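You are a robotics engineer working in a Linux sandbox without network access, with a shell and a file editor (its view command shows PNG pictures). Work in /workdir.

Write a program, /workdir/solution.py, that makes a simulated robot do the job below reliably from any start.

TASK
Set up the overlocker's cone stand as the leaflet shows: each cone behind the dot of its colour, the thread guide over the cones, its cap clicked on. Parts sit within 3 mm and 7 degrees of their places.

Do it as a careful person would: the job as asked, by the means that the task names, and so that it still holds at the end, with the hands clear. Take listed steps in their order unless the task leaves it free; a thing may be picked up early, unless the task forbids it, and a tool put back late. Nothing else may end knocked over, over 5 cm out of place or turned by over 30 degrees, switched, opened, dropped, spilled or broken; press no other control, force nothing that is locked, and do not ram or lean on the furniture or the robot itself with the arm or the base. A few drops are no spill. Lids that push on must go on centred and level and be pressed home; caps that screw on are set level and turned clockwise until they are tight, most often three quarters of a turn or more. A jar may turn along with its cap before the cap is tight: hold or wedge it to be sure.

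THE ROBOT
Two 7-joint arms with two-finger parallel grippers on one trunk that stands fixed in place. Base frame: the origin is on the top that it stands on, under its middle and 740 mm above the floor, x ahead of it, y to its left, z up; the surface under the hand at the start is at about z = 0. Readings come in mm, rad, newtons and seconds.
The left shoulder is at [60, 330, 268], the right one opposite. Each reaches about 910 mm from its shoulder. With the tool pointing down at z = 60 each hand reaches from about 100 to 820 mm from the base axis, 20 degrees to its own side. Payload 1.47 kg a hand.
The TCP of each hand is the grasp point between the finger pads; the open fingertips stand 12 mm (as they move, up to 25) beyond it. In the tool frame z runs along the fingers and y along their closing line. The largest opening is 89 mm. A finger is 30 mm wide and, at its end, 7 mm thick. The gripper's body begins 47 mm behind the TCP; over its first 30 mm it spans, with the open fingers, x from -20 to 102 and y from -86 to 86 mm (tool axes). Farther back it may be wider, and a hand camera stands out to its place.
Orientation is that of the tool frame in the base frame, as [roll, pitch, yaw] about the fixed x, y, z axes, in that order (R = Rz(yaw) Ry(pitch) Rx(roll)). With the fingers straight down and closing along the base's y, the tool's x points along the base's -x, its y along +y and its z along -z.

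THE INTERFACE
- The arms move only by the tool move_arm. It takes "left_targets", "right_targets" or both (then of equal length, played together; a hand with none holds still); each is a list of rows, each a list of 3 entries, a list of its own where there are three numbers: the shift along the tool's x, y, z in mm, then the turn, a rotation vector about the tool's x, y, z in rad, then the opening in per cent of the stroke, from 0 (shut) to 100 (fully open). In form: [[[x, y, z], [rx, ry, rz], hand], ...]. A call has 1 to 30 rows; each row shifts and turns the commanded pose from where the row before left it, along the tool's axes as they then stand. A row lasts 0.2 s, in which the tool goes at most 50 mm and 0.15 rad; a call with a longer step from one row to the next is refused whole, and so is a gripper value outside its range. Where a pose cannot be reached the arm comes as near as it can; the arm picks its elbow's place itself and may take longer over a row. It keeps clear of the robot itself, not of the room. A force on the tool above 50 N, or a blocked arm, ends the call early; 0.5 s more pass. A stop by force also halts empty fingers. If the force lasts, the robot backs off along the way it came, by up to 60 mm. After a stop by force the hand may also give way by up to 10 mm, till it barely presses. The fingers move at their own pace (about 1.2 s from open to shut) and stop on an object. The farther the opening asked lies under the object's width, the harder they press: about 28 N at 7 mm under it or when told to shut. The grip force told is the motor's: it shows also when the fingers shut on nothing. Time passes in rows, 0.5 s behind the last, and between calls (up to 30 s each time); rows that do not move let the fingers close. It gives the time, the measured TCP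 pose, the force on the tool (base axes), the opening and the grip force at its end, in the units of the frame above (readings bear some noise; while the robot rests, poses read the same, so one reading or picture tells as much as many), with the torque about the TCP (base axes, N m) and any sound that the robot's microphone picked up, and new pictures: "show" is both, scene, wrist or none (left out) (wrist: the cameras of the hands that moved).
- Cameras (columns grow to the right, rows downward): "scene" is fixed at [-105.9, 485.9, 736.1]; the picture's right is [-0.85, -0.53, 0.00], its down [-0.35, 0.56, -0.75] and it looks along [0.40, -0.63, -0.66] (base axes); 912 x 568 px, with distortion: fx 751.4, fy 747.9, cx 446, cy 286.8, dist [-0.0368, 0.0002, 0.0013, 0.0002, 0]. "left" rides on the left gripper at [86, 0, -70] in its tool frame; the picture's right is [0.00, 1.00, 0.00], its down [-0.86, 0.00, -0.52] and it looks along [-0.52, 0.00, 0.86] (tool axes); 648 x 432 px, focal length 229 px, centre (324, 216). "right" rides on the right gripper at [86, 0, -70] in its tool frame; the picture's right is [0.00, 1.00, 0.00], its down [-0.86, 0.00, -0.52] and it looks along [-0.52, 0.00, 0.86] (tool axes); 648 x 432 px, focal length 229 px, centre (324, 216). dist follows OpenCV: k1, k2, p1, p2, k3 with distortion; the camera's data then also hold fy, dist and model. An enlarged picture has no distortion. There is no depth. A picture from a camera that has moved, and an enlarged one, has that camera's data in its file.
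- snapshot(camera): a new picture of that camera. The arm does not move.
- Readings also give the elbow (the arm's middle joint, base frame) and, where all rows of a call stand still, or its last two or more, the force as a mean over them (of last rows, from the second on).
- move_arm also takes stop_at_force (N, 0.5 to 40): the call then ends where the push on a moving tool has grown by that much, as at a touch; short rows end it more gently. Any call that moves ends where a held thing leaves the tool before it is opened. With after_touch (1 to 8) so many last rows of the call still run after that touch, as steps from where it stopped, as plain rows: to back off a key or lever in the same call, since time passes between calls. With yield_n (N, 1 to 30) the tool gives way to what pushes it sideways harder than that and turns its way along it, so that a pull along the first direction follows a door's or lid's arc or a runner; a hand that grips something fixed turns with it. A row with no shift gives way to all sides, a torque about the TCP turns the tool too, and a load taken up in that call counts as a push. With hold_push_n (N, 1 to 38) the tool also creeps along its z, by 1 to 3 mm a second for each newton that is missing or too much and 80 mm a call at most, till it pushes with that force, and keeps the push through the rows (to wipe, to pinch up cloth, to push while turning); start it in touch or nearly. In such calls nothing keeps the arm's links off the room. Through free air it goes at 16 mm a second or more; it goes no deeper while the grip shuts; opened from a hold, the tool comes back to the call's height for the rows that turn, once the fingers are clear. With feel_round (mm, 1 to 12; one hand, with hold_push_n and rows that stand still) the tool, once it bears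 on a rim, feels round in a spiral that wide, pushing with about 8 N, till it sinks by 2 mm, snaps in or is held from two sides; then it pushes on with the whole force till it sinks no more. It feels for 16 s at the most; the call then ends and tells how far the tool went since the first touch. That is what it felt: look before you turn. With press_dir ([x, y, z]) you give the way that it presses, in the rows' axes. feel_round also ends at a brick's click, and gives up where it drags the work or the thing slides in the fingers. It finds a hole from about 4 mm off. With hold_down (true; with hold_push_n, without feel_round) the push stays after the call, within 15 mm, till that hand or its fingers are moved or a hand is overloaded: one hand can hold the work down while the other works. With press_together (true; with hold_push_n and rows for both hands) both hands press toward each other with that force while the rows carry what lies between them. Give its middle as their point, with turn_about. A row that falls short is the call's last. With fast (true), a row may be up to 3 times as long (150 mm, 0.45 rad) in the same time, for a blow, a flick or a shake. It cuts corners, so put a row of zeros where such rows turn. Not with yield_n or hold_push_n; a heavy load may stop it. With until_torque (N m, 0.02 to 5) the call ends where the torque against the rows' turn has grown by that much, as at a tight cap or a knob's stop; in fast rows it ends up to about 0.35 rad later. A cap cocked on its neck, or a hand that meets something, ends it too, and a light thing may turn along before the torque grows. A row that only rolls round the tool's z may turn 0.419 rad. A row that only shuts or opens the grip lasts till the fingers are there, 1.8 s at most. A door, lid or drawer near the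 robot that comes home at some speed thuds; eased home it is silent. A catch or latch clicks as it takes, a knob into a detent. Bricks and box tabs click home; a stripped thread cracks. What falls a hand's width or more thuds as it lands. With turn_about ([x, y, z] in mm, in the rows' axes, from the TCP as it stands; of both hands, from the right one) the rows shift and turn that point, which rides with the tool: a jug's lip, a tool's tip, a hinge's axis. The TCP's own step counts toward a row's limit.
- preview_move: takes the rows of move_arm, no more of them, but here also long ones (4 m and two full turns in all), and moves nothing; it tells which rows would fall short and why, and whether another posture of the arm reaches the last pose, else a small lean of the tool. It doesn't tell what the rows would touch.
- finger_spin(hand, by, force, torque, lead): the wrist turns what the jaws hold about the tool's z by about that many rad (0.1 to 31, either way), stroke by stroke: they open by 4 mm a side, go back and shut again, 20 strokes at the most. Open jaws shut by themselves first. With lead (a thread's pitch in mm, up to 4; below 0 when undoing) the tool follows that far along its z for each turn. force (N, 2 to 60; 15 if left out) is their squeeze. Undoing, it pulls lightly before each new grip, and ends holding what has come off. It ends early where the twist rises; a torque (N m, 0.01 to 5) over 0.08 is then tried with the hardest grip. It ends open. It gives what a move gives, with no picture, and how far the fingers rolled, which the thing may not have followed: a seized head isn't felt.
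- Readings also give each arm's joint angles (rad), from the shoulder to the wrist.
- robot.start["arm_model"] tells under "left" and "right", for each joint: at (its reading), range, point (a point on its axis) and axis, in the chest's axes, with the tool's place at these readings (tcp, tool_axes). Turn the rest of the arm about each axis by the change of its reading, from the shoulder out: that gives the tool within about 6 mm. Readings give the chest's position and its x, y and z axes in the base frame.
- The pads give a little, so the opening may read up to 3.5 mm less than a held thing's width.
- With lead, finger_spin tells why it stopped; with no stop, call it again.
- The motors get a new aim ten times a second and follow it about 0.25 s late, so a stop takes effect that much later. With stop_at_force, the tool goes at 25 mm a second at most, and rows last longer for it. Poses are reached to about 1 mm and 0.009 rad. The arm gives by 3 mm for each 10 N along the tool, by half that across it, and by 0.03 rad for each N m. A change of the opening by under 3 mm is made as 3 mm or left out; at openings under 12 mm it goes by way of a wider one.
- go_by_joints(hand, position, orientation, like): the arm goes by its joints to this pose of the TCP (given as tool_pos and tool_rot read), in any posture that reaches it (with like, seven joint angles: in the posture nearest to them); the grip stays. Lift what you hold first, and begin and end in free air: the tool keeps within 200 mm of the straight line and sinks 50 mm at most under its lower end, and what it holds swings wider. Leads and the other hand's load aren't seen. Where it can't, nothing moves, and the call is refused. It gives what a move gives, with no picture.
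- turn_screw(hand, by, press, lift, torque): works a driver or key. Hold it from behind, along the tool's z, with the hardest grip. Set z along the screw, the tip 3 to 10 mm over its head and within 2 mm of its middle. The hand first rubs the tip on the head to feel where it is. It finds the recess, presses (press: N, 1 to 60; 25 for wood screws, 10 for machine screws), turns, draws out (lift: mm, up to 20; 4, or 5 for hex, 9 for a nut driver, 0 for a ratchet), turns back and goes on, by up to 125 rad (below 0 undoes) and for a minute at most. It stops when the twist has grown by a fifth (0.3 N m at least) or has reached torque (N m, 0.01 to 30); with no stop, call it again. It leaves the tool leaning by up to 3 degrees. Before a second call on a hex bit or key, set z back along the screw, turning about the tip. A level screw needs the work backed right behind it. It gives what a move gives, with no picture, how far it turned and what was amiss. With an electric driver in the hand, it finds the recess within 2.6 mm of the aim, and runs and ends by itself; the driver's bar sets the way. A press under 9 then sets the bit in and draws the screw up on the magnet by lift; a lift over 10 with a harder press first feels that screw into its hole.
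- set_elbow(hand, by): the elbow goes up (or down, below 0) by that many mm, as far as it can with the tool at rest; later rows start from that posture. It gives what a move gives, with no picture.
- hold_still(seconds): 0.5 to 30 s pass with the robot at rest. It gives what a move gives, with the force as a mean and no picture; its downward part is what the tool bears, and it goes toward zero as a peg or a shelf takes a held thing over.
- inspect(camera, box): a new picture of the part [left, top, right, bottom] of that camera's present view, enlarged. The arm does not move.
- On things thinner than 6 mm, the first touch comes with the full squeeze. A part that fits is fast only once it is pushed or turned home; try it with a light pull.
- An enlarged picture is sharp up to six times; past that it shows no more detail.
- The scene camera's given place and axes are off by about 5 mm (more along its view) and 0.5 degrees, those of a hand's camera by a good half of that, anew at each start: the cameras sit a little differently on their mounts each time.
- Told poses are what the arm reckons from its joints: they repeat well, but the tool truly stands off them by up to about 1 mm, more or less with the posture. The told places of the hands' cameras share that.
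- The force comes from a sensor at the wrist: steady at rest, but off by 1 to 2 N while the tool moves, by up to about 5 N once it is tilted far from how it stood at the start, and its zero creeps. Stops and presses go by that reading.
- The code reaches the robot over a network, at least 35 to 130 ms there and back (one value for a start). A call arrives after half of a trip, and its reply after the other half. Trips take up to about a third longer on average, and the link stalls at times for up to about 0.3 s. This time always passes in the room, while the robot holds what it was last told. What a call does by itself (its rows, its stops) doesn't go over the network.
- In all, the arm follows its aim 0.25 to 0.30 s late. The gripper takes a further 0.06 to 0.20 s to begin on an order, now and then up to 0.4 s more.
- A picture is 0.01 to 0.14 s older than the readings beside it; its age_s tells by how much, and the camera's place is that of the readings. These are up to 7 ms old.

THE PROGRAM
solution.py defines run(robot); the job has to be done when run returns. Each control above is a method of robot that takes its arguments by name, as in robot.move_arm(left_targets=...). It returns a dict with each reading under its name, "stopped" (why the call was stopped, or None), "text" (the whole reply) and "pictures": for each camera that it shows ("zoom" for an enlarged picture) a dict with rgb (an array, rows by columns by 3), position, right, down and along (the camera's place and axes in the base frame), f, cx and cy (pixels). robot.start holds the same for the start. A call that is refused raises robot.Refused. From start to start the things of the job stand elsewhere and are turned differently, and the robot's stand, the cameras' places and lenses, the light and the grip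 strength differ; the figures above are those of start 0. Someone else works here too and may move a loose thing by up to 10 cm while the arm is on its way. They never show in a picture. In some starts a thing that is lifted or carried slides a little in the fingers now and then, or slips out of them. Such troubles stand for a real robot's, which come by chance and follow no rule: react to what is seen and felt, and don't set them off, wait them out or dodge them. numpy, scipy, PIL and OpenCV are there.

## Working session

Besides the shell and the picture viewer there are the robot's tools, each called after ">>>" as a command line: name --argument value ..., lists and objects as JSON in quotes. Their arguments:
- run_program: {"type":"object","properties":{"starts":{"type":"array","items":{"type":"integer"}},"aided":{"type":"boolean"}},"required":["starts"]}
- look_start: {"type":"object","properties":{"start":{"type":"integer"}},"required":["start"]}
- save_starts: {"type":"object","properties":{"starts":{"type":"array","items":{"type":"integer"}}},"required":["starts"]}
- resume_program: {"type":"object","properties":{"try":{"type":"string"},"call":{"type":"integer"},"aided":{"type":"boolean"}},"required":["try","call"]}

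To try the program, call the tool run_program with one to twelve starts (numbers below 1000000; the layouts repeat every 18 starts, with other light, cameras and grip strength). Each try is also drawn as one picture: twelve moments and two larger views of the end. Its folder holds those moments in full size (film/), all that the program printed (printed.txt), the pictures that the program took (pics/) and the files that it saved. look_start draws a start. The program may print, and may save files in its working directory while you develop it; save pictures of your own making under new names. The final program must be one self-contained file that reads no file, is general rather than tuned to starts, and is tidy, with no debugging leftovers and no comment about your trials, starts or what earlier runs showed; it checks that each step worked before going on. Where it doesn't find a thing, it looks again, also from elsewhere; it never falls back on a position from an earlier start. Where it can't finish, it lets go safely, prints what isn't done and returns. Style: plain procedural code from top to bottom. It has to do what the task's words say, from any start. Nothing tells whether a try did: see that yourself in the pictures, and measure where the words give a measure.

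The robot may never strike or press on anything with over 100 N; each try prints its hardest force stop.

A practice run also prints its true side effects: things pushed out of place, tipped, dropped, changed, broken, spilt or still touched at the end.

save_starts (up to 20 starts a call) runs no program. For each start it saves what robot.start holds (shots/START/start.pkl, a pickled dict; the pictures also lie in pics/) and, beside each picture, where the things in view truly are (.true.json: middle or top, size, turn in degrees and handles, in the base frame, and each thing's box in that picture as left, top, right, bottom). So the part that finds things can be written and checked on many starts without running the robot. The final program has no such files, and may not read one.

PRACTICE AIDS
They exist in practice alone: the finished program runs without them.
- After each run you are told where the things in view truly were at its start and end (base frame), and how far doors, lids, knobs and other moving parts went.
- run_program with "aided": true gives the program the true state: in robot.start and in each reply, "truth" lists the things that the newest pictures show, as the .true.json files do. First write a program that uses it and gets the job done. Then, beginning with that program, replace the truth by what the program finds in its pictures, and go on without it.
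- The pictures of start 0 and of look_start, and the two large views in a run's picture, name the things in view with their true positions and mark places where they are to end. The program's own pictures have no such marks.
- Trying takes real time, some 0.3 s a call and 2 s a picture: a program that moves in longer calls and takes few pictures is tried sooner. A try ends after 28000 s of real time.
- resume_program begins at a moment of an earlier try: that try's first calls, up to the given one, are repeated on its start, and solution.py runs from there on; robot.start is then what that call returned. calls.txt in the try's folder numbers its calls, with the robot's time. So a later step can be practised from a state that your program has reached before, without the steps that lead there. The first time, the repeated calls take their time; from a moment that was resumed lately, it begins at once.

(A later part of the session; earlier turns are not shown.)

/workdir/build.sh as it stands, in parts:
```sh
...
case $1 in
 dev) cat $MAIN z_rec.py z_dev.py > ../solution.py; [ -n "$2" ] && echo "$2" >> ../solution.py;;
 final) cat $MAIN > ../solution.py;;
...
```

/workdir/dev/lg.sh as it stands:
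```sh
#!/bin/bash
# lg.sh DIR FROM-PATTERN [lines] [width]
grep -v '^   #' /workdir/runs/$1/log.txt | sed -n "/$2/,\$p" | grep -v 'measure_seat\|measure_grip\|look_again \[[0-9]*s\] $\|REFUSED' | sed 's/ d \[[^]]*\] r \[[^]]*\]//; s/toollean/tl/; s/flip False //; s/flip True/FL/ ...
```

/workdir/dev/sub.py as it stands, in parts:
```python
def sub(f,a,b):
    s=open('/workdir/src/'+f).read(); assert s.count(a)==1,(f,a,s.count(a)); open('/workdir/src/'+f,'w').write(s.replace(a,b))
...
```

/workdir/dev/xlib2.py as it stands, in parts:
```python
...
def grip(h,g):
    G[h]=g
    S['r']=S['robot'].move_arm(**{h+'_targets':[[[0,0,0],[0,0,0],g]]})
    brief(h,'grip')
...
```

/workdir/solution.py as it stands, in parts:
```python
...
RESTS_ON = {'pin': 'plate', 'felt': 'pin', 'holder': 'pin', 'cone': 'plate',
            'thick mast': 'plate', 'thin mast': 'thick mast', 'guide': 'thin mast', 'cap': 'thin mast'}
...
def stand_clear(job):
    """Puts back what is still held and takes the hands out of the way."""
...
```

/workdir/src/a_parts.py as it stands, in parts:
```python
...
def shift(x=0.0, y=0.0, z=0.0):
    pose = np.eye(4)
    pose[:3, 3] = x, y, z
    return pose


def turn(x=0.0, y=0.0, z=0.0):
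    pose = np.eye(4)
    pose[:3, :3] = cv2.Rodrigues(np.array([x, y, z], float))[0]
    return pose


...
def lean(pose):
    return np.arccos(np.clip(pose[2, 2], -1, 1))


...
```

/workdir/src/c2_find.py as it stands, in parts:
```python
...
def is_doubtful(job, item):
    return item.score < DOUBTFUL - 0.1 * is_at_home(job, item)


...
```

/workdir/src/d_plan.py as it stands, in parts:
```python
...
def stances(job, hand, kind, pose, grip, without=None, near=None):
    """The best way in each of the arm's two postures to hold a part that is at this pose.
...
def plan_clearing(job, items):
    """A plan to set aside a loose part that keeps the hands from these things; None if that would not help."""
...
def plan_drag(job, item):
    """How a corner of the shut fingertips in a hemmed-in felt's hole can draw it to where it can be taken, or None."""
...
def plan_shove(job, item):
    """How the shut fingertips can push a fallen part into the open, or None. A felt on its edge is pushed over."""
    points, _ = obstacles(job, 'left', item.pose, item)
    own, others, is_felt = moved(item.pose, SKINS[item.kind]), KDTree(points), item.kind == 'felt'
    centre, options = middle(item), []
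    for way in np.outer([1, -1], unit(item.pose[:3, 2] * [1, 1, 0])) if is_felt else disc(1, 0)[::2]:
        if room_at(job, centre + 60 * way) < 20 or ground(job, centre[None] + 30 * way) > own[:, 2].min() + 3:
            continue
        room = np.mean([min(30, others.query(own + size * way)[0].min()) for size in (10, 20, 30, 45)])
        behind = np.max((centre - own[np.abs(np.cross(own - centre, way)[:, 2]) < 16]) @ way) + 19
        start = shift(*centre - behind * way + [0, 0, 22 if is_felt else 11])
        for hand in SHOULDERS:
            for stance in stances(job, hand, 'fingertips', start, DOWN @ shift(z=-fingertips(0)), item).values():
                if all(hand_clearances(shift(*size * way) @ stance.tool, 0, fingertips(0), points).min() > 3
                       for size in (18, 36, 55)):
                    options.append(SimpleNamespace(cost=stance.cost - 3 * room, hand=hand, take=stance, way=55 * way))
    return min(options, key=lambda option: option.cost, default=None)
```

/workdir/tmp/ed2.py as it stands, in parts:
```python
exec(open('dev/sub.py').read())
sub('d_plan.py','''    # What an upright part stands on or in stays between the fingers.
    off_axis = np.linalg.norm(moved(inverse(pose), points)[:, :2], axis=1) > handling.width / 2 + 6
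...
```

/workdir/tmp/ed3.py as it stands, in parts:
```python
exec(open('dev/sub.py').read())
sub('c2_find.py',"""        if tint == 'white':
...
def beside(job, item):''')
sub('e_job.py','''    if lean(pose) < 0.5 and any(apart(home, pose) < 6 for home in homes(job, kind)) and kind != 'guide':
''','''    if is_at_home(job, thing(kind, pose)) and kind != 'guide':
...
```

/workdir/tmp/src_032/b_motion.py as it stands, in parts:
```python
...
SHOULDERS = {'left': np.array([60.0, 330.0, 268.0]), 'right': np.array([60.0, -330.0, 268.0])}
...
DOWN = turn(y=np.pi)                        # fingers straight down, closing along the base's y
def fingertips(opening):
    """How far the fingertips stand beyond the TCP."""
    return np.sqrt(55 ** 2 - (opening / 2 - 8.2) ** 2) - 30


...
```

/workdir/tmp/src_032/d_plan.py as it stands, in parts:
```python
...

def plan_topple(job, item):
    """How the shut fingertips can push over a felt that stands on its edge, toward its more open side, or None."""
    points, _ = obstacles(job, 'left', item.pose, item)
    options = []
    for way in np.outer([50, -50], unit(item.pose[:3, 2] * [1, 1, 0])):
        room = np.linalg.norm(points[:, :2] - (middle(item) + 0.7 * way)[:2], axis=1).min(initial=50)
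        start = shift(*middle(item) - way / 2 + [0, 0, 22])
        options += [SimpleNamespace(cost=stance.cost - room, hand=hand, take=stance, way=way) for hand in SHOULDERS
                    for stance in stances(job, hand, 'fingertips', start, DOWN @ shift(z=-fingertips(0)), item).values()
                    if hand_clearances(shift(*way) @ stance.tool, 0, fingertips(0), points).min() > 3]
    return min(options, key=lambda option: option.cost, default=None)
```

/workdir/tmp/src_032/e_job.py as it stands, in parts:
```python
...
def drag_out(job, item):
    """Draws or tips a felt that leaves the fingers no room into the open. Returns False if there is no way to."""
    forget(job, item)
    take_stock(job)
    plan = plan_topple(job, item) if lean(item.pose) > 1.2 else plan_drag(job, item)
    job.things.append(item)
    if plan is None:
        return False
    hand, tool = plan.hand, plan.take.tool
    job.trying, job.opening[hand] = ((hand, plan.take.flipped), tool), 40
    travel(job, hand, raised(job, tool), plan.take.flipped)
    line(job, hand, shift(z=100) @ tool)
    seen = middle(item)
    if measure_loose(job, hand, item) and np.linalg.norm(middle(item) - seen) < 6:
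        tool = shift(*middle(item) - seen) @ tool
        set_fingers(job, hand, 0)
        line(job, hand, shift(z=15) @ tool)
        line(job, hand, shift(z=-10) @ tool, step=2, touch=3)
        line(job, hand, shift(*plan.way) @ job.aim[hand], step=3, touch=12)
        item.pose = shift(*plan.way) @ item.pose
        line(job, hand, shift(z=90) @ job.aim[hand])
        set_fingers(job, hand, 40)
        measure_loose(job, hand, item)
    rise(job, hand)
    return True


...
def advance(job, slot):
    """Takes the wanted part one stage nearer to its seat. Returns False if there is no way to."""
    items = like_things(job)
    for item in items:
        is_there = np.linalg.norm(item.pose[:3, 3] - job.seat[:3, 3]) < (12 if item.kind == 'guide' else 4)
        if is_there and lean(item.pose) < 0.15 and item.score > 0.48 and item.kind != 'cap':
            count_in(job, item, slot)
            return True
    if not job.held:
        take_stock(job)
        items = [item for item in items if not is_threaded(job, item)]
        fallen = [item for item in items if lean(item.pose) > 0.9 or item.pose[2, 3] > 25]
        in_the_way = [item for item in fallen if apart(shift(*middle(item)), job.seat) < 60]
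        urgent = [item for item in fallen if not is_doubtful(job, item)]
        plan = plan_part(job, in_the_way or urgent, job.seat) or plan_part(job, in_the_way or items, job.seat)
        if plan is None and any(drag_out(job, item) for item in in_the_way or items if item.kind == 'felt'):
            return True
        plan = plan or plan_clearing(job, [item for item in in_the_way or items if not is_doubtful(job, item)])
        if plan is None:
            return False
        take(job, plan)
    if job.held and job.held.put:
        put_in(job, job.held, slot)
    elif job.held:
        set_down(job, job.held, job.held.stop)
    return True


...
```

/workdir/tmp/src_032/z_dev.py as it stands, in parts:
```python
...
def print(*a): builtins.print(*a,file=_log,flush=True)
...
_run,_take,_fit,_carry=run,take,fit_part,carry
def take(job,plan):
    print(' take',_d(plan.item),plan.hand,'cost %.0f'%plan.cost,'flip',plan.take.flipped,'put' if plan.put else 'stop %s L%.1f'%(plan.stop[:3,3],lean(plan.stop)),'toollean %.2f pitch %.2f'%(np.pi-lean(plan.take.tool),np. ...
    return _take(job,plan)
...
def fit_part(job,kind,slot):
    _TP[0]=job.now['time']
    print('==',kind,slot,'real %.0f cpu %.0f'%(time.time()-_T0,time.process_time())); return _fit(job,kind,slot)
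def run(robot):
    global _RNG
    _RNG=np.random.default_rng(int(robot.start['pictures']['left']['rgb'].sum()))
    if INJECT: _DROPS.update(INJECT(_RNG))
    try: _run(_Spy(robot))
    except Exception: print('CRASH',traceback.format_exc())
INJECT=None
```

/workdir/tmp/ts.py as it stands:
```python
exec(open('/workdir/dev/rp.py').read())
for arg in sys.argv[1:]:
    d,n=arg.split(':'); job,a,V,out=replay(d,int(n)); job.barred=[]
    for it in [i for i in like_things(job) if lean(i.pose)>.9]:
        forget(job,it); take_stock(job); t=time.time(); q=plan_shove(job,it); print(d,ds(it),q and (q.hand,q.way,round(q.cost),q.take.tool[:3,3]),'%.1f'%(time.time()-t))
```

```bash
cd /workdir && export OMP_NUM_THREADS=1 OPENBLAS_NUM_THREADS=1 && python3 - <<'E'
exec(open('dev/sub.py').read())
sub('d_plan.py',"""        for hand in SHOULDERS:
            for stance in stances(job, hand, 'fingertips', start, DOWN @ shift(z=-fingertips(0)), item).values():
""","""        for hand, pitch in product(SHOULDERS, (0, 0.3, -0.3)):
            for stance in stances(job, hand, 'fingertips', start, turn(y=pitch) @ DOWN @ shift(z=-fingertips(0)), item).values():
""")
sub('e_job.py','''    """Draws or tips a felt that leaves the fingers no room into the open. Returns False if there is no way to."""''',
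'''    """Draws or pushes a part that leaves the fingers no room into the open. Returns False if there is no way to."""''')
sub('e_job.py',"plan = plan_topple(job, item) if lean(item.pose) > 1.2 else plan_drag(job, item)","plan = plan_drag(job, item) if item.kind == 'felt' and lean(item.pose) < 1.2 else plan_shove(job, item)")
sub('e_job.py',"""        plan = plan or plan_clearing(job, [item for item in in_the_way or items if not is_doubtful(job, item)])
        if plan is None:
            return False
""","""        stuck = [item for item in in_the_way or items if not is_doubtful(job, item)]
        plan = plan or plan_clearing(job, stuck)
        if plan is None:
            return any(drag_out(job, item) for item in stuck if lean(item.pose) > 0.9)
""")
E
sed -i 's/plan_topple/plan_shove/' dev/*.py
python3 tmp/ts.py 032_start142:63 032_start144:65 032_start147:59 032_start148:44 032_start149:57 032_start146:96; cat dev/mock.py | head -80
```

```text
032_start142 holder(362,13,28) L3.14 s0.31 ('left', array([-52.3, -17. ,   0. ]), -29, array([399.8,  25. ,  63.2])) 9.9
032_start144 holder(437,-412,19) L1.70 s0.63 ('right', array([-17. , -52.3,   0. ]), -50, array([ 444.4, -377.1,   52.9])) 0.9
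032_start147 holder(315,-350,27) L1.68 s0.62 None 3.8
032_start148 holder(346,-95,27) L1.70 s0.66 ('right', array([-17. ,  52.3,   0. ]), -45, array([ 352.7, -128.6,   61.5])) 10.0
032_start149 holder(317,-273,27) L1.69 s0.63 ('right', array([17. , 52.3,  0. ]), -1, array([ 307.1, -307.6,   61.7])) 5.2
032_start146 thick mast(455,2,26) L1.40 s0.87 ('right', array([-32.3,  44.5,   0. ]), 1, array([470.3, -19.2,  61.6])) 6.6
"""kinematic mock with stubbed vision: mock.py START [cover KIND N]"""
import sys,os,pickle,json,time,numpy as np
from scipy.spatial.transform import Rotation as Ro
for f in 'a_parts b_motion c1_fit c2_find c3_look d_plan e_job'.split(): exec(compile(open(f'/workdir/src/{f}.py').read(),f,'exec'),globals())
np.set_printoptions(precision=1,suppress=True,linewidth=200)
NAMES={'spool pin':'pin','felt cushion':'felt','cone holder':'holder'}
def start_of(i):
    s=pickle.load(open(f'/workdir/shots/{i}/start.pkl','rb'))
    s['truth']=sum([json.load(open(f'/workdir/shots/{i}/pics/000_{c}.true.json'))['things'] for c in ('scene','left','right')],[]); return s
class R:
    Refused=KeyError
    def __init__(x,s): x.start=s; x.cur=dict(s,stopped=None,text=''); x.job=None
    def go_by_joints(x,hand,position,orientation,like):
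        x.cur=dict(x.cur,**{hand+'_tool_pos':position,hand+'_tool_rot':orientation,hand+'_joint angles':like}); return x.cur
    def move_arm(x,**k):
        h='left' if 'left_targets' in k else 'right'; p=np.array(x.cur[h+'_tool_pos']); M=Ro.from_euler('xyz',x.cur[h+'_tool_rot']).as_matrix()
        assert len(k[h+'_targets'])<=30
        for d,r,o in k[h+'_targets']:
            assert np.linalg.norm(d)<=50 and np.linalg.norm(r)<=.15 and 0<=o<=100
            p=p+M@d; M=M@Ro.from_rotvec(r).as_matrix()
        json.dumps(k)
        x.cur=dict(x.cur,**{h+'_tool_pos':list(p),h+'_tool_rot':list(Ro.from_matrix(M).as_euler('xyz')),h+'_grip_width':max(o*.892,HANDLING[x.job.wanted[0]].width if x.job.wanted else 0),h+'_gripper_force':20,'heard':'snap'}); return x.cur
    def hold_still(x,**k): return x.cur
    def preview_move(x,**k): return {'text':'every row is in reach'}
def get_bearings(job):
    job.robot.job=job; truth=job.robot.start['truth']; pins=[t['centre'] for t in truth if t['name']=='spool pin']
    x=pins[0][0]; y=[p[1] for p in pins]; y0=min((0,50,100,150,200,300),key=lambda d:sum(min(abs(v-d-17-52*k) for k in range(4)) for v in y))
    job.plate=thing('plate',shift(x+25,y0-200,9)); job.mat=thing('mat',shift(x+100.8,y0-200,0)); job.dots=COLOURS
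    job.built+=[job.mat,job.plate,thing('rack',shift(x,y0+95,9)),thing('tall block',shift(x+175,y0-35,9)),thing('low block',shift(x+125,y0-355,9)),thing('rests',shift(x+205,y0-200,9))]
    job.clutter=np.array([[x+288+d,y0+v,30+2*d] for d in range(0,60,15) for v in range(-400,1,15)],float)
    job.things+=[thing('thick mast',shift(x+175,y0-35,9)),thing('thin mast',shift(x+125,y0-355,9)),thing('guide',shift(x+205,y0-200,21)),thing('cap',shift(x+190,y0-560,9))]+[thing('pin',shift(x,y0+17+52*k,9)) for k in range(4)]
    for t in truth:
        k=NAMES.get(t['name'],'cone' if 'overlock cone' in t['name'] else None)
        if k and k!='pin':
            o=thing(k,shift(*t['centre'])@shift(z=-HANDLING[k].height/2),t['name'].split()[0] if k=='cone' else None)
            if not any(p.kind==k and apart(p.pose,o.pose)<10 for p in job.things): job.things.append(o)
    for k,c,n in PARTS:
        for j in range(n-sum((t.kind,t.colour)==(k,c) for t in job.things)): job.things.append(thing(k,shift(x+160,y0-480+j*60+(k=='holder')*520,9),c))
    job.wall=job.plate.pose[0,3]+481
    for t in job.things: t.score=.6
    take_stock(job)
look_again=measure_loose=sits=lambda *a:True
measure_grip=measure_seat=look_around=survey=lambda *a:None
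_take=take
def show(plan): return ' '.join(map(str,(plan.item.kind,middle(plan.item),'L%.1f h%.1f'%(lean(plan.item.pose),heading(plan.item.pose)),plan.hand,'cost %.0f'%plan.cost,'flip',plan.take.flipped,'put' if plan.put else 'stop %s L%.1f'%(plan.stop[:3,3],lean(plan.stop)),'toollean %.2f pitch %.2f'%(np.pi-lean(plan.take.tool),np.arctan2(-plan.grip[0,2],-plan.grip[2,2])))))
def take(job,plan):
    if len(sys.argv)<3: print(' take',show(plan))
    return _take(job,plan)
_fit=fit_part; TM=[]
def fit_part(job,kind,slot):
    if len(sys.argv)>2 and kind in sys.argv[2].split(',') and slot==(2 if kind in('pin','holder','cone','felt') else 0):
        rng=np.random.default_rng(1); col=job.dots[slot] if kind=='cone' else None; seat=seat_of(job,kind,slot); job.barred=[]
        it=[t for t in job.things if (t.kind,t.colour)==(kind,col)][0]; keep=it.pose; res=[]
        while len(res)<int(sys.argv[3]):
            p=np.array([job.plate.pose[0,3]+rng.uniform(-160,230),job.plate.pose[1,3]+rng.uniform(-450,450),0]); p[2]=ground(job,p[None])[0]
            tip=rng.choice([t for t in RESTS.get(kind,[0]) if t>1] or [0]); it.pose=shift(*p)@turn(z=rng.uniform(0,6.3))@resting(kind,tip); take_stock(job)
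            P=moved(it.pose,SKINS[kind]); O=np.vstack([q for i,q in job.skins if i is not it]+[COLUMN*[62,62,1]+[60,y,0] for y in(330,-330)])[::3]
            if np.linalg.norm(P[::4,None,:2]-O[:,:2],axis=2).min()<4 or np.ptp(ground(job,P))>0 or min(radius(h,it.pose) for h in SHOULDERS)<70: continue
            t=time.time(); take_stock(job); plan=plan_part(job,[it],seat); res.append("none" if not plan else plan.stops); TM.append(time.time()-t)
            if not plan or len(sys.argv)>4: print('  %.1fs'%(time.time()-t),show(plan) if plan else ('NONE',kind,middle(it),'L%.1f h%.1f'%(lean(it.pose),heading(it.pose)),'gap %.0f'%np.linalg.norm(P[::4,None,:2]-O[:,:2],axis=2).min()))
        print(kind,{k:res.count(k) for k in set(res)},"tmax %.0f"%max(TM)); it.pose=keep
    if sys.argv[2:3]==['plate'] and (kind,slot)==('felt',2):
        rng=np.random.default_rng(2); seat=job.seat=seat_of(job,kind,slot); job.barred=[]; it=[t for t in job.things if t.kind==kind][0]; res=[]; forget(job,it); take_stock(job)
        while len(res)<int(sys.argv[3]):
            x,y=rng.uniform(-45,35),rng.uniform(-40,150)
            if min(np.hypot(x,y-s) for s in SLOTS)<31.5 or np.hypot(max(0,36-x),max(0,abs(y)-18))<27.5: continue
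            it.pose=job.plate.pose@shift(x,y,22); land(job,it); t=time.time(); plan=plan_part(job,[it],seat); d=None if plan else plan_drag(job,it)
            res.append('take%d'%plan.stops if plan else 'drag' if d else 'none')
            if not plan: print('%.0f %.0f z%.0f'%(x,y,it.pose[2,3]),res[-1],(d.hand,d.way,round(d.cost),round(np.pi-lean(d.take.tool),2)) if d else '','%.1fs'%(time.time()-t))
        print({k:res.count(k) for k in set(res)}); sys.exit()
    return _fit(job,kind,slot)
t=time.time(); run(R(start_of(int(sys.argv[1])))); print('%.0fs'%(time.time()-t))
```

```bash
cd /workdir && tail -2 runs/032_start144/solution.py && python3 - <<'E'
exec(open('dev/sub.py').read())
sub('z_dev.py',"""    print('==',kind,slot,'real %.0f cpu %.0f'%(time.time()-_T0,time.process_time())); return _fit(job,kind,slot)
""","""    print('==',kind,slot,'real %.0f cpu %.0f'%(time.time()-_T0,time.process_time()))
    if not INJECT: return _fit(job,kind,slot)
    need={'cone':'holder','holder':'felt','cap':'guide'}.get(kind,RESTS_ON[kind])
    if need!='plate' and (need,slot) not in job.fitted: print('SKIPPED',kind,slot); return True
    try: ok=_fit(job,kind,slot)
    except Exception: ok=False; print('CRASH',traceback.format_exc()[-400:])
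    if not ok: print('FAILED',kind,slot); stand_clear(job); job.held=None
    return True
""")
sub('z_dev.py',"""'toollean %.2f pitch %.2f'%(np.pi-lean(plan.take.tool),np.arctan2(-plan.grip[0,2],-plan.grip[2,2])))""","""'toollean %.2f pitch %.2f'%(np.pi-lean(plan.take.tool),np.arctan2(-plan.grip[0,2],-plan.grip[2,2])),'ENDS'*int(abs(plan.grip[2,1])>.9))""")
E
./build.sh dev "LIMIT=400; INJECT=lambda r:{('holder',int(r.integers(2,4)),str(r.choice(['way','seat']))),('cone',int(r.integers(4)),'way'),(str(r.choice(['thick mast','thin mast','guide','cap'])),0,str(r.choice(['way','seat']))),('cap',0,'way')}" && export OMP_NUM_THREADS=1 OPENBLAS_NUM_THREADS=1 && python3 dev/mock.py 3 | tail -4
```

```text
INJECT=None
LIMIT=400; INJECT=lambda r:{("holder",int(r.integers(4)),str(r.choice(["way","seat"]))),("cone",int(r.integers(4)),str(r.choice(["way","way","seat"]))),(str(r.choice(["thick mast","thin mast","guide","cap"])),0,str(r.choice(["way","way","seat"])))}
2014 ../solution.py
 take guide [ 387. -200.   26.] L0.0 h-0.0 right cost 14 flip False put toollean 0.00 pitch 0.00
 take cap [ 422. -560.   19.] L0.0 h-0.0 right cost 3 flip False put toollean 0.00 pitch -0.00
The cone stand is set up.
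5s
```

>>> run_program --starts '[150,151,152,153,154,155,156,157]' --aided true

```text
start 150: the program ran to its end; ended at 1272 s after 869 calls; force stops 0; side effects: none; picture: runs/033_start150/film.png
truly, at the start (base frame, mm): spool pin middle [232.0, 373.0, 59.0], turned -90.0 degrees; felt cushion middle [111.0, -203.0, 5.0], turned -23.0 degrees; cone holder middle [377.0, -218.0, 28.0], turned 78.0 degrees; yellow overlock cone middle [422.0, 245.0, 65.0], turned -90.0 degrees; spool pin middle [232.0, 321.0, 59.0], turned -90.0 degrees; felt cushion middle [240.0, -303.0, 14.0], turned -90.0 degrees; cone holder middle [350.0, -329.0, 28.0], turned -143.0 degrees; green overlock cone middle [322.0, 345.0, 65.0], turned -90.0 degrees; spool pin middle [232.0, 269.0, 59.0], turned -90.0 degrees; felt cushion middle [272.0, -425.0, 14.0], turned -118.0 degrees; cone holder middle [441.0, -209.0, 28.0], turned -94.0 degrees; blue overlock cone middle [436.0, 333.0, 65.0], turned 116.0 degrees; spool pin middle [232.0, 217.0, 59.0], turned -90.0 degrees; felt cushion middle [479.0, -372.0, 12.0], turned 89.0 degrees; cone holder middle [424.0, -303.0, 28.0], turned -90.0 degrees; red overlock cone middle [322.0, 245.0, 65.0], turned -90.0 degrees
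truly, at the end (base frame, mm): felt cushion middle [257.0, -115.0, 36.0], turned 168.0 degrees; yellow overlock cone middle [258.0, 115.0, 97.0], turned -100.0 degrees; felt cushion middle [257.0, -38.0, 36.0], turned -177.0 degrees; green overlock cone middle [258.0, 39.0, 97.0], turned -130.0 degrees; spool pin middle [258.0, -37.0, 63.0], turned -112.0 degrees; felt cushion middle [257.0, 38.0, 36.0], turned -40.0 degrees; cone holder middle [258.0, -37.0, 60.0], turned 158.0 degrees; blue overlock cone middle [407.0, 169.0, 148.0], turned 65.0 degrees; felt cushion middle [258.0, 114.0, 36.0], turned -162.0 degrees; red overlock cone middle [258.0, -115.0, 97.0], turned -30.0 degrees; thick mast middle [407.0, 165.0, 92.0], turned -90.0 degrees; thin mast middle [357.0, -155.0, 66.0], turned -90.0 degrees; thread guide middle [414.0, 0.0, 28.0], turned -90.0 degrees; mast cap middle [423.0, -429.0, 19.0], turned -73.0 degrees

start 151: the program ran to its end; ended at 1539 s after 955 calls; force stops 6, the hardest at 70 N; side effects: none; picture: runs/033_start151/film.png
truly, at the start (base frame, mm): spool pin middle [232.0, 173.0, 59.0], turned -90.0 degrees; felt cushion middle [178.0, -425.0, 11.0], turned -57.0 degrees; cone holder middle [332.0, -415.0, 28.0], turned -90.0 degrees; yellow overlock cone middle [422.0, 45.0, 65.0], turned -90.0 degrees; spool pin middle [232.0, 121.0, 59.0], turned -90.0 degrees; felt cushion middle [146.0, -518.0, 5.0], turned -70.0 degrees; cone holder middle [321.0, -572.0, 28.0], turned -46.0 degrees; green overlock cone middle [322.0, 145.0, 65.0], turned -90.0 degrees; spool pin middle [232.0, 69.0, 59.0], turned -90.0 degrees; felt cushion middle [176.0, -621.0, 11.0], turned 134.0 degrees; cone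 holder middle [424.0, -415.0, 28.0], turned -90.0 degrees; blue overlock cone middle [420.0, 125.0, 65.0], turned -94.0 degrees; spool pin middle [232.0, 17.0, 59.0], turned -90.0 degrees; felt cushion middle [325.0, -489.0, 14.0], turned -156.0 degrees; cone holder middle [466.0, -546.0, 28.0], turned 105.0 degrees; red overlock cone middle [322.0, 45.0, 65.0], turned -90.0 degrees
truly, at the end (base frame, mm): spool pin middle [52.0, 68.0, 4.0], turned -178.0 degrees; felt cushion middle [258.0, -313.0, 36.0], turned -126.0 degrees; cone holder middle [333.0, -414.0, 28.0], turned -90.0 degrees; yellow overlock cone middle [258.0, -84.0, 97.0], turned -80.0 degrees; spool pin middle [258.0, -85.0, 63.0], turned -179.0 degrees; felt cushion middle [258.0, -236.0, 36.0], turned -90.0 degrees; cone holder middle [258.0, -85.0, 60.0], turned 13.0 degrees; green overlock cone middle [323.0, 146.0, 65.0], turned -90.0 degrees; spool pin middle [258.0, -237.0, 63.0], turned 120.0 degrees; felt cushion middle [176.0, -620.0, 10.0], turned 133.0 degrees; cone holder middle [258.0, -237.0, 60.0], turned -140.0 degrees; blue overlock cone middle [259.0, -238.0, 97.0], turned -125.0 degrees; spool pin middle [258.0, -313.0, 63.0], turned -120.0 degrees; felt cushion middle [259.0, -85.0, 36.0], turned 47.0 degrees; cone holder middle [258.0, -313.0, 60.0], turned 145.0 degrees; red overlock cone middle [258.0, -314.0, 97.0], turned 160.0 degrees

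start 152: the program ran to its end; ended at 1713 s after 1131 calls; force stops 0; side effects: none; picture: runs/033_start152/film.png
truly, at the start (base frame, mm): spool pin middle [232.0, 173.0, 59.0], turned -90.0 degrees; felt cushion middle [212.0, -398.0, 14.0], turned 100.0 degrees; cone holder middle [332.0, -415.0, 28.0], turned -90.0 degrees; yellow overlock cone middle [426.0, 68.0, 65.0], turned 77.0 degrees; spool pin middle [232.0, 121.0, 59.0], turned -90.0 degrees; felt cushion middle [210.0, -503.0, 14.0], turned -120.0 degrees; cone holder middle [348.0, -584.0, 28.0], turned 98.0 degrees; green overlock cone middle [322.0, 145.0, 65.0], turned -90.0 degrees; spool pin middle [232.0, 69.0, 59.0], turned -90.0 degrees; cone holder middle [417.0, -378.0, 28.0], turned -61.0 degrees; blue overlock cone middle [422.0, 145.0, 65.0], turned -90.0 degrees; spool pin middle [232.0, 17.0, 59.0], turned -90.0 degrees; felt cushion middle [327.0, -489.0, 14.0], turned 48.0 degrees; cone holder middle [487.0, -519.0, 24.0], turned -23.0 degrees; red overlock cone middle [322.0, 45.0, 65.0], turned -90.0 degrees; thick mast middle [407.0, -35.0, 92.0], turned -90.0 degrees
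truly, at the end (base frame, mm): felt cushion middle [258.0, -314.0, 36.0], turned 128.0 degrees; yellow overlock cone middle [258.0, -86.0, 97.0], turned -87.0 degrees; felt cushion middle [258.0, -238.0, 36.0], turned 20.0 degrees; green overlock cone middle [257.0, -164.0, 97.0], turned -7.0 degrees; felt cushion middle [257.0, -161.0, 36.0], turned -151.0 degrees; blue overlock cone middle [258.0, -239.0, 97.0], turned -120.0 degrees; felt cushion middle [257.0, -85.0, 36.0], turned -108.0 degrees; red overlock cone middle [257.0, -315.0, 97.0], turned 150.0 degrees; thick mast middle [307.0, -200.0, 100.0], turned 90.0 degrees; thin mast middle [307.0, -200.0, 212.0], turned -90.0 degrees; thread guide middle [423.0, -202.0, 35.0], turned -120.0 degrees; mast cap middle [411.0, -597.0, 19.0], turned -40.0 degrees

start 153: the program ran to its end; ended at 1149 s after 848 calls; force stops 0; side effects: none; picture: runs/033_start153/film.png
truly, at the start (base frame, mm): spool pin middle [232.0, 173.0, 59.0], turned -90.0 degrees; felt cushion middle [196.0, -405.0, 14.0], turned 7.0 degrees; cone holder middle [332.0, -415.0, 28.0], turned -90.0 degrees; yellow overlock cone middle [422.0, 45.0, 65.0], turned -90.0 degrees; spool pin middle [232.0, 121.0, 59.0], turned -90.0 degrees; felt cushion middle [124.0, -505.0, 5.0], turned 25.0 degrees; cone holder middle [406.0, -510.0, 28.0], turned -102.0 degrees; green overlock cone middle [322.0, 145.0, 65.0], turned -90.0 degrees; spool pin middle [232.0, 69.0, 59.0], turned -90.0 degrees; felt cushion middle [86.0, -599.0, 5.0], turned 44.0 degrees; cone holder middle [403.0, -375.0, 28.0], turned -5.0 degrees; blue overlock cone middle [422.0, 145.0, 65.0], turned -90.0 degrees; spool pin middle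 [232.0, 17.0, 59.0], turned -90.0 degrees; felt cushion middle [319.0, -634.0, 13.0], turned 118.0 degrees; cone holder middle [467.0, -592.0, 28.0], turned 10.0 degrees; red overlock cone middle [322.0, 45.0, 65.0], turned -90.0 degrees
truly, at the end (base frame, mm): spool pin middle [257.0, -86.0, 63.0], turned -180.0 degrees; felt cushion middle [257.0, -314.0, 36.0], turned 28.0 degrees; yellow overlock cone middle [257.0, -86.0, 97.0], turned -50.0 degrees; spool pin middle [257.0, -161.0, 63.0], turned -98.0 degrees; felt cushion middle [257.0, -238.0, 36.0], turned 33.0 degrees; cone holder middle [257.0, -85.0, 60.0], turned -82.0 degrees; green overlock cone middle [257.0, -161.0, 97.0], turned -110.0 degrees; spool pin middle [257.0, -238.0, 63.0], turned 119.0 degrees; felt cushion middle [257.0, -85.0, 36.0], turned -107.0 degrees; cone holder middle [257.0, -238.0, 60.0], turned -75.0 degrees; blue overlock cone middle [257.0, -237.0, 97.0], turned -120.0 degrees; spool pin middle [257.0, -314.0, 63.0], turned -120.0 degrees; felt cushion middle [257.0, -162.0, 36.0], turned -171.0 degrees; cone holder middle [258.0, -161.0, 60.0], turned 131.0 degrees; red overlock cone middle [322.0, 45.0, 65.0], turned -90.0 degrees; thick mast middle [306.0, -200.0, 100.0], turned -180.0 degrees

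start 154: the program ran to its end; ended at 983 s after 761 calls; force stops 0; side effects: none; picture: runs/033_start154/film.png
truly, at the start (base frame, mm): spool pin middle [232.0, 173.0, 59.0], turned -90.0 degrees; felt cushion middle [205.0, -431.0, 14.0], turned 176.0 degrees; cone holder middle [332.0, -415.0, 28.0], turned -90.0 degrees; yellow overlock cone middle [422.0, 45.0, 65.0], turned -90.0 degrees; spool pin middle [232.0, 121.0, 59.0], turned -90.0 degrees; felt cushion middle [136.0, -597.0, 5.0], turned -119.0 degrees; cone holder middle [486.0, -595.0, 25.0], turned -20.0 degrees; green overlock cone middle [331.0, 144.0, 65.0], turned 0.0 degrees; spool pin middle [232.0, 69.0, 59.0], turned -90.0 degrees; felt cushion middle [89.0, -500.0, 5.0], turned 90.0 degrees; cone holder middle [410.0, -436.0, 28.0], turned -64.0 degrees; blue overlock cone middle [407.0, 121.0, 65.0], turned 178.0 degrees; spool pin middle [232.0, 17.0, 59.0], turned -90.0 degrees; felt cushion middle [336.0, -640.0, 12.0], turned -145.0 degrees; cone holder middle [326.0, -490.0, 28.0], turned 168.0 degrees; red overlock cone middle [322.0, 45.0, 65.0], turned -90.0 degrees
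truly, at the end (base frame, mm): felt cushion middle [257.0, -238.0, 36.0], turned 158.0 degrees; yellow overlock cone middle [257.0, -86.0, 97.0], turned -90.0 degrees; felt cushion middle [257.0, -86.0, 36.0], turned 52.0 degrees; green overlock cone middle [257.0, -161.0, 97.0], turned -30.0 degrees; felt cushion middle [257.0, -314.0, 36.0], turned -179.0 degrees; blue overlock cone middle [258.0, -237.0, 97.0], turned 87.0 degrees; felt cushion middle [258.0, -162.0, 36.0], turned -76.0 degrees; red overlock cone middle [256.0, -313.0, 97.0], turned 160.0 degrees; thick mast middle [307.0, -200.0, 100.0], turned -180.0 degrees; thin mast middle [313.0, -220.0, 66.0], turned -90.0 degrees; thread guide middle [414.0, -200.0, 28.0], turned -90.0 degrees; mast cap middle [424.0, -591.0, 19.0], turned -90.0 degrees

start 155: the program ran to its end; ended at 1622 s after 1056 calls; force stops 0; side effects: cs pin0 on the floor; cs pin1 on the floor; picture: runs/033_start155/film.png
truly, at the start (base frame, mm): spool pin middle [232.0, 473.0, 59.0], turned -90.0 degrees; cone holder middle [307.0, -104.0, 28.0], turned 66.0 degrees; yellow overlock cone middle [433.0, 344.0, 65.0], turned -157.0 degrees; spool pin middle [232.0, 421.0, 59.0], turned -90.0 degrees; cone holder middle [469.0, -288.0, 28.0], turned -136.0 degrees; green overlock cone middle [322.0, 445.0, 65.0], turned -90.0 degrees; spool pin middle [232.0, 369.0, 59.0], turned -90.0 degrees; felt cushion middle [252.0, -304.0, 14.0], turned -87.0 degrees; cone holder middle [420.0, -134.0, 28.0], turned -15.0 degrees; blue overlock cone middle [411.0, 464.0, 65.0], turned -35.0 degrees; spool pin middle [232.0, 317.0, 59.0], turned -90.0 degrees; felt cushion middle [335.0, -182.0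, 14.0], turned -154.0 degrees; cone holder middle [393.0, -275.0, 28.0], turned 10.0 degrees; red overlock cone middle [322.0, 345.0, 65.0], turned -90.0 degrees; thick mast middle [407.0, 265.0, 92.0], turned -90.0 degrees; thin mast middle [357.0, -55.0, 66.0], turned -90.0 degrees
truly, at the end (base frame, mm): spool pin middle [-255.0, -1180.0, -736.0], turned -39.0 degrees; yellow overlock cone middle [433.0, 344.0, 65.0], turned -157.0 degrees; felt cushion middle [136.0, -227.0, 5.0], turned 168.0 degrees; cone holder middle [469.0, -288.0, 28.0], turned -136.0 degrees; green overlock cone middle [322.0, 445.0, 65.0], turned -90.0 degrees; felt cushion middle [252.0, -304.0, 14.0], turned -87.0 degrees; blue overlock cone middle [257.0, 60.0, 97.0], turned -125.0 degrees; felt cushion middle [257.0, 62.0, 36.0], turned 7.0 degrees; cone holder middle [393.0, -275.0, 28.0], turned 10.0 degrees; red overlock cone middle [257.0, -15.0, 97.0], turned -80.0 degrees; thick mast middle [307.0, 100.0, 100.0], turned -90.0 degrees; thin mast middle [339.0, 80.0, 17.0], turned -123.0 degrees; thread guide middle [415.0, 100.0, 28.0], turned -90.0 degrees; mast cap middle [405.0, -343.0, 14.0], turned -118.0 degrees

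start 156: the program ran to its end; ended at 1974 s after 1394 calls; force stops 0; side effects: cs cap on the floor; picture: runs/033_start156/film.png
truly, at the start (base frame, mm): spool pin middle [232.0, 173.0, 59.0], turned -90.0 degrees; felt cushion middle [36.0, -429.0, 5.0], turned 136.0 degrees; cone holder middle [319.0, -410.0, 28.0], turned -180.0 degrees; yellow overlock cone middle [439.0, 58.0, 65.0], turned 164.0 degrees; spool pin middle [232.0, 121.0, 59.0], turned -90.0 degrees; felt cushion middle [266.0, -497.0, 14.0], turned 109.0 degrees; cone holder middle [330.0, -629.0, 28.0], turned 42.0 degrees; green overlock cone middle [322.0, 145.0, 65.0], turned -90.0 degrees; spool pin middle [232.0, 69.0, 59.0], turned -90.0 degrees; cone holder middle [441.0, -426.0, 28.0], turned 39.0 degrees; blue overlock cone middle [422.0, 145.0, 65.0], turned -90.0 degrees; spool pin middle [232.0, 17.0, 59.0], turned -90.0 degrees; felt cushion middle [350.0, -544.0, 14.0], turned 103.0 degrees; cone holder middle [424.0, -503.0, 28.0], turned -90.0 degrees; red overlock cone middle [341.0, 41.0, 65.0], turned 164.0 degrees; thick mast middle [407.0, -35.0, 92.0], turned -90.0 degrees
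truly, at the end (base frame, mm): felt cushion middle [258.0, -314.0, 36.0], turned -35.0 degrees; cone holder middle [226.0, -266.0, 60.0], turned 134.0 degrees; yellow overlock cone middle [258.0, -86.0, 97.0], turned 173.0 degrees; felt cushion middle [257.0, -162.0, 36.0], turned -168.0 degrees; green overlock cone middle [257.0, -163.0, 97.0], turned -130.0 degrees; spool pin middle [226.0, -266.0, 81.0], turned -91.0 degrees; felt cushion middle [226.0, -265.0, 36.0], turned -140.0 degrees; cone holder middle [266.0, -230.0, 50.0], turned -179.0 degrees; blue overlock cone middle [422.0, 145.0, 65.0], turned -90.0 degrees; spool pin middle [257.0, -314.0, 63.0], turned -111.0 degrees; felt cushion middle [257.0, -85.0, 36.0], turned -179.0 degrees; red overlock cone middle [341.0, 41.0, 65.0], turned 164.0 degrees; thick mast middle [306.0, -200.0, 100.0], turned -180.0 degrees; thin mast middle [302.0, -200.0, 212.0], turned -90.0 degrees; thread guide middle [277.0, -200.0, 249.0], turned -90.0 degrees; mast cap middle [619.0, 363.0, -728.0], turned -176.0 degrees

start 157: the program ran to its end; ended at 1311 s after 961 calls; force stops 0; side effects: none; picture: runs/033_start157/film.png
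truly, at the start (base frame, mm): spool pin middle [232.0, 173.0, 59.0], turned -90.0 degrees; cone holder middle [419.0, -374.0, 28.0], turned -5.0 degrees; yellow overlock cone middle [406.0, 39.0, 65.0], turned 3.0 degrees; spool pin middle [232.0, 121.0, 59.0], turned -90.0 degrees; felt cushion middle [275.0, -583.0, 14.0], turned 19.0 degrees; cone holder middle [364.0, -598.0, 28.0], turned -86.0 degrees; green overlock cone middle [322.0, 145.0, 65.0], turned -90.0 degrees; spool pin middle [232.0, 69.0, 59.0], turned -90.0 degrees; cone holder middle [414.0, -433.0, 28.0], turned 90.0 degrees; blue overlock cone middle [422.0, 145.0, 65.0], turned -90.0 degrees; spool pin middle [232.0, 17.0, 59.0], turned -90.0 degrees; felt cushion middle [320.0, -479.0, 14.0], turned -157.0 degrees; cone holder middle [410.0, -532.0, 28.0], turned -162.0 degrees; red overlock cone middle [322.0, 45.0, 65.0], turned -90.0 degrees; thick mast middle [407.0, -35.0, 92.0], turned -90.0 degrees; thin mast middle [357.0, -355.0, 66.0], turned -90.0 degrees
truly, at the end (base frame, mm): spool pin middle [257.0, -86.0, 63.0], turned -91.0 degrees; felt cushion middle [257.0, -314.0, 36.0], turned -128.0 degrees; yellow overlock cone middle [257.0, -86.0, 97.0], turned -52.0 degrees; spool pin middle [257.0, -162.0, 63.0], turned -100.0 degrees; felt cushion middle [257.0, -162.0, 36.0], turned 148.0 degrees; cone holder middle [257.0, -85.0, 60.0], turned -6.0 degrees; green overlock cone middle [257.0, -161.0, 97.0], turned -110.0 degrees; felt cushion middle [257.0, -85.0, 36.0], turned -141.0 degrees; blue overlock cone middle [256.0, -238.0, 97.0], turned -50.0 degrees; felt cushion middle [257.0, -238.0, 36.0], turned -106.0 degrees; cone holder middle [257.0, -162.0,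 60.0], turned -142.0 degrees; red overlock cone middle [257.0, -312.0, 97.0], turned -140.0 degrees; thick mast middle [191.0, -194.0, 33.0], turned -96.0 degrees; thin mast middle [358.0, -355.0, 66.0], turned -90.0 degrees; thread guide middle [414.0, -200.0, 28.0], turned -90.0 degrees; mast cap middle [424.0, -591.0, 19.0], turned -90.0 degrees
```

```bash
cd /workdir && dev/lg.sh 033_start155 '== pin 0' 50 200
```

```text
== pin 0 real 268 cpu 67
 take pin(232,315,59) s0.49 left cost 24 FL put tl 0.00 pitch -0.00 
 v003 loose [0s] pin(232,316,59) s0.68 True ERR [-0.1 -1. -0.4] tilt 0/0
 v006 sits [0s] pin(256,-15,62) s0.68 True ERR [-0.6 -1.3 -0.6] tilt 0/0 TRUE [257, -14, 63]
== pin 1 real 359 cpu 67
 take pin(233,472,59) s0.66 left cost 14 FL put tl 0.00 pitch -0.00 
 v008 loose [0s] pin(232,472,59) s0.69 True ERR [-0. -0.9 0.1] tilt 0/0
 v011 sits [0s] pin(259,64,63) s0.50 False ERR [ 0. 0.2 -0.5] tilt 1/3 TRUE [259, 64, 63]
pin 2: it does not sit in its place
 v012 look_around [3s] +pin(260,64,63) s0.35 TRUE (259, 64, 63)/3 (232, 421, 59)/0 (232, 369, 59)/0
 take pin(232,420,59) s0.53 left cost 18 FL put tl 0.00 pitch -0.00 
 v013 look_again [0s] +pin(245,290,59) s0.36
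 v014 loose [0s] pin(231,421,59) s0.76 True ERR [-0.9 -0.3 0.1] tilt 0/0
pin 2: it does not go into its seat
pin 2: it does not go into its seat
 v025 sits [0s] pin(259,59,62) s0.34 False ERR [ 0.2 -2.7 27.4] tilt 0/90 TRUE [259, 62, 35]
pin 2: it does not sit in its place
 v026 look_around [3s] +pin(527,-43,4) L1.57 s0.35 TRUE (259, 62, 35)/90 (-175, 223, -736)/90 (232, 369, 59)/0
 take pin(232,367,59) s0.44 left cost 21 FL put tl 0.00 pitch -0.00 
 v028 loose [0s] pin(232,368,59) s0.70 True ERR [-0.3 -0.8 -0.5] tilt 0/0
pin 2: it does not go into its seat
 v035 sits [0s] pin(257,61,62) s0.70 True ERR [-0.9 -1.1 -0.7] tilt 0/0 TRUE [258, 62, 63]
== pin 2 real 978 cpu 77
 take pin(245,290,59) s0.36 left cost 24 FL put tl 0.00 pitch -0.00 
 v036 look_again [1s] +pin(245,111,34) L1.57 s0.46 +pin(221,406,59) s0.30
 v037 loose [0s] pin(251,296,59) s0.23 False ERR [ 22.9 207.8 23.8] tilt 0/90
pin 3: it is not where it was seen
 v038 look_around [2s] +pin(522,141,4) L1.57 s0.34 TRUE (228, 88, 35)/90 (-175, 223, -736)/90
 take pin(245,111,34) L1.57 s0.46 left cost 49 put tl 0.77 pitch -0.80 
 v039 look_again [1s] +pin(254,129,63) s0.39
 v040 loose [0s] pin(230,91,34) L1.57 s0.93 True ERR [ 2.4 2.7 -0.5] tilt 90/90
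 DRAG pin(230,91,34) L1.57 s0.93
 v041 loose [0s] pin(238,100,34) L1.57 s0.91 True ERR [10. 12. -0.5] tilt 90/90
 dragged True
 DRAG pin(238,100,34) L1.57 s0.91
 v042 loose [0s] pin(228,85,34) L1.57 s0.72 True ERR [-0.2 -2.9 -0.6] tilt 90/90
 dragged True
 DRAG pin(228,85,34) L1.57 s0.72
 v043 loose [0s] pin(236,96,34) L1.57 s0.90 True ERR [ 7.6 8.3 -0.5] tilt 90/90
 dragged True
 DRAG pin(236,96,34) L1.57 s0.90
 v044 loose [0s] pin(231,90,34) L1.57 s0.77 True ERR [ 2.8 2.5 -0.5] tilt 90/90
 dragged True
 DRAG pin(231,90,34) L1.57 s0.77
 v045 loose [0s] pin(238,100,34) L1.57 s0.92 True ERR [10.3 11.8 -0.5] tilt 90/90
 dragged True
 DRAG pin(238,100,34) L1.57 s0.92
 v046 loose [0s] pin(230,88,34) L1.57 s0.76 True ERR [ 2. 0.1 -0.6] tilt 90/90
 dragged True
 DRAG pin(230,88,34) L1.57 s0.76
```

```bash
cd /workdir && dev/lg.sh 033_start151 '== pin 0' 50 200
```

```text
== pin 0 real 268 cpu 64
 take pin(232,16,58) s0.56 right cost 18 FL put tl 0.00 pitch -0.00 
 v003 loose [0s] pin(232,16,58) s0.74 True ERR [ 0.2 -0.7 -0.6] tilt 0/0
 v006 sits [0s] pin(257,-315,62) s0.69 True ERR [-0.1 -0.7 -0.7] tilt 0/0 TRUE [257, -314, 63]
== pin 1 real 337 cpu 64
 take pin(233,67,58) s0.57 right cost 15 FL put tl 0.00 pitch -0.00 
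 v008 loose [0s] pin(232,68,58) s0.70 True ERR [-0.3 -0.7 -0.5] tilt 0/0
 v011 sits [0s] pin(257,-237,62) s0.65 True ERR [ 0.1 0.9 -0.5] tilt 0/0 TRUE [257, -238, 63]
== pin 2 real 377 cpu 65
 take pin(233,119,58) s0.54 right cost 10 put tl 0.00 pitch -0.00 
 v013 loose [0s] pin(232,121,58) s0.72 True ERR [ 0.2 0.1 -1.1] tilt 0/0
 v016 sits [0s] pin(255,-159,63) s0.49 False ERR [-1. 2.1 -0.4] tilt 0/3 TRUE [256, -161, 63]
pin 3: it does not sit in its place
 v017 look_around [2s] +pin(255,-160,63) s0.43 TRUE (232, 173, 59)/0 (256, -161, 63)/3
 take pin(233,171,58) s0.53 right cost 7 put tl 0.00 pitch -0.00 
 v019 loose [0s] pin(232,173,58) s0.72 True ERR [ 0.1 -0.5 -1.1] tilt 0/0
pin 3: the hand met something on its way
pin 3: it does not go into its seat
pin 3: the hand met something on its way
 take pin(232,173,58) s0.45 right cost 8 put tl 0.00 pitch -0.00 
 v034 loose [0s] pin(231,172,58) s0.71 True ERR [ 0.1 -0.7 -1. ] tilt 0/0
pin 3: it does not go into its seat
pin 3: it does not go into its seat
pin 3: it does not go into its seat
pin 3: it does not go into its stand
pin 3: it does not go into its stand
pin 3: it does not go into its stand
pin 3: it does not go into its stand
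pin 3: it does not go into its stand
pin 3: it does not go into its stand
pin 3: it does not go into its stand
pin 3: it does not go into its stand
pin 3: it does not go into its stand
pin 3: it does not go into its stand
pin 3: it does not go into its stand
pin 3: it does not go into its stand
pin 3: it does not go into its stand
pin 3: it does not go into its stand
pin 3: it does not go into its stand
pin 3: it does not go into its stand
pin 3: it does not go into its stand
pin 3: it does not go into its stand
pin 3: it does not go into its stand
pin 3: it does not go into its stand
CRASH fit_part
 try: ok=_fit(job,kind,slot)
 ~~~~^^^^^^^^^^^^^^^
 File "solution.py", line 1842, in fit_part
 if not advance(job, slot):
 ~~~~~~~^^^^^^^^^^^
```

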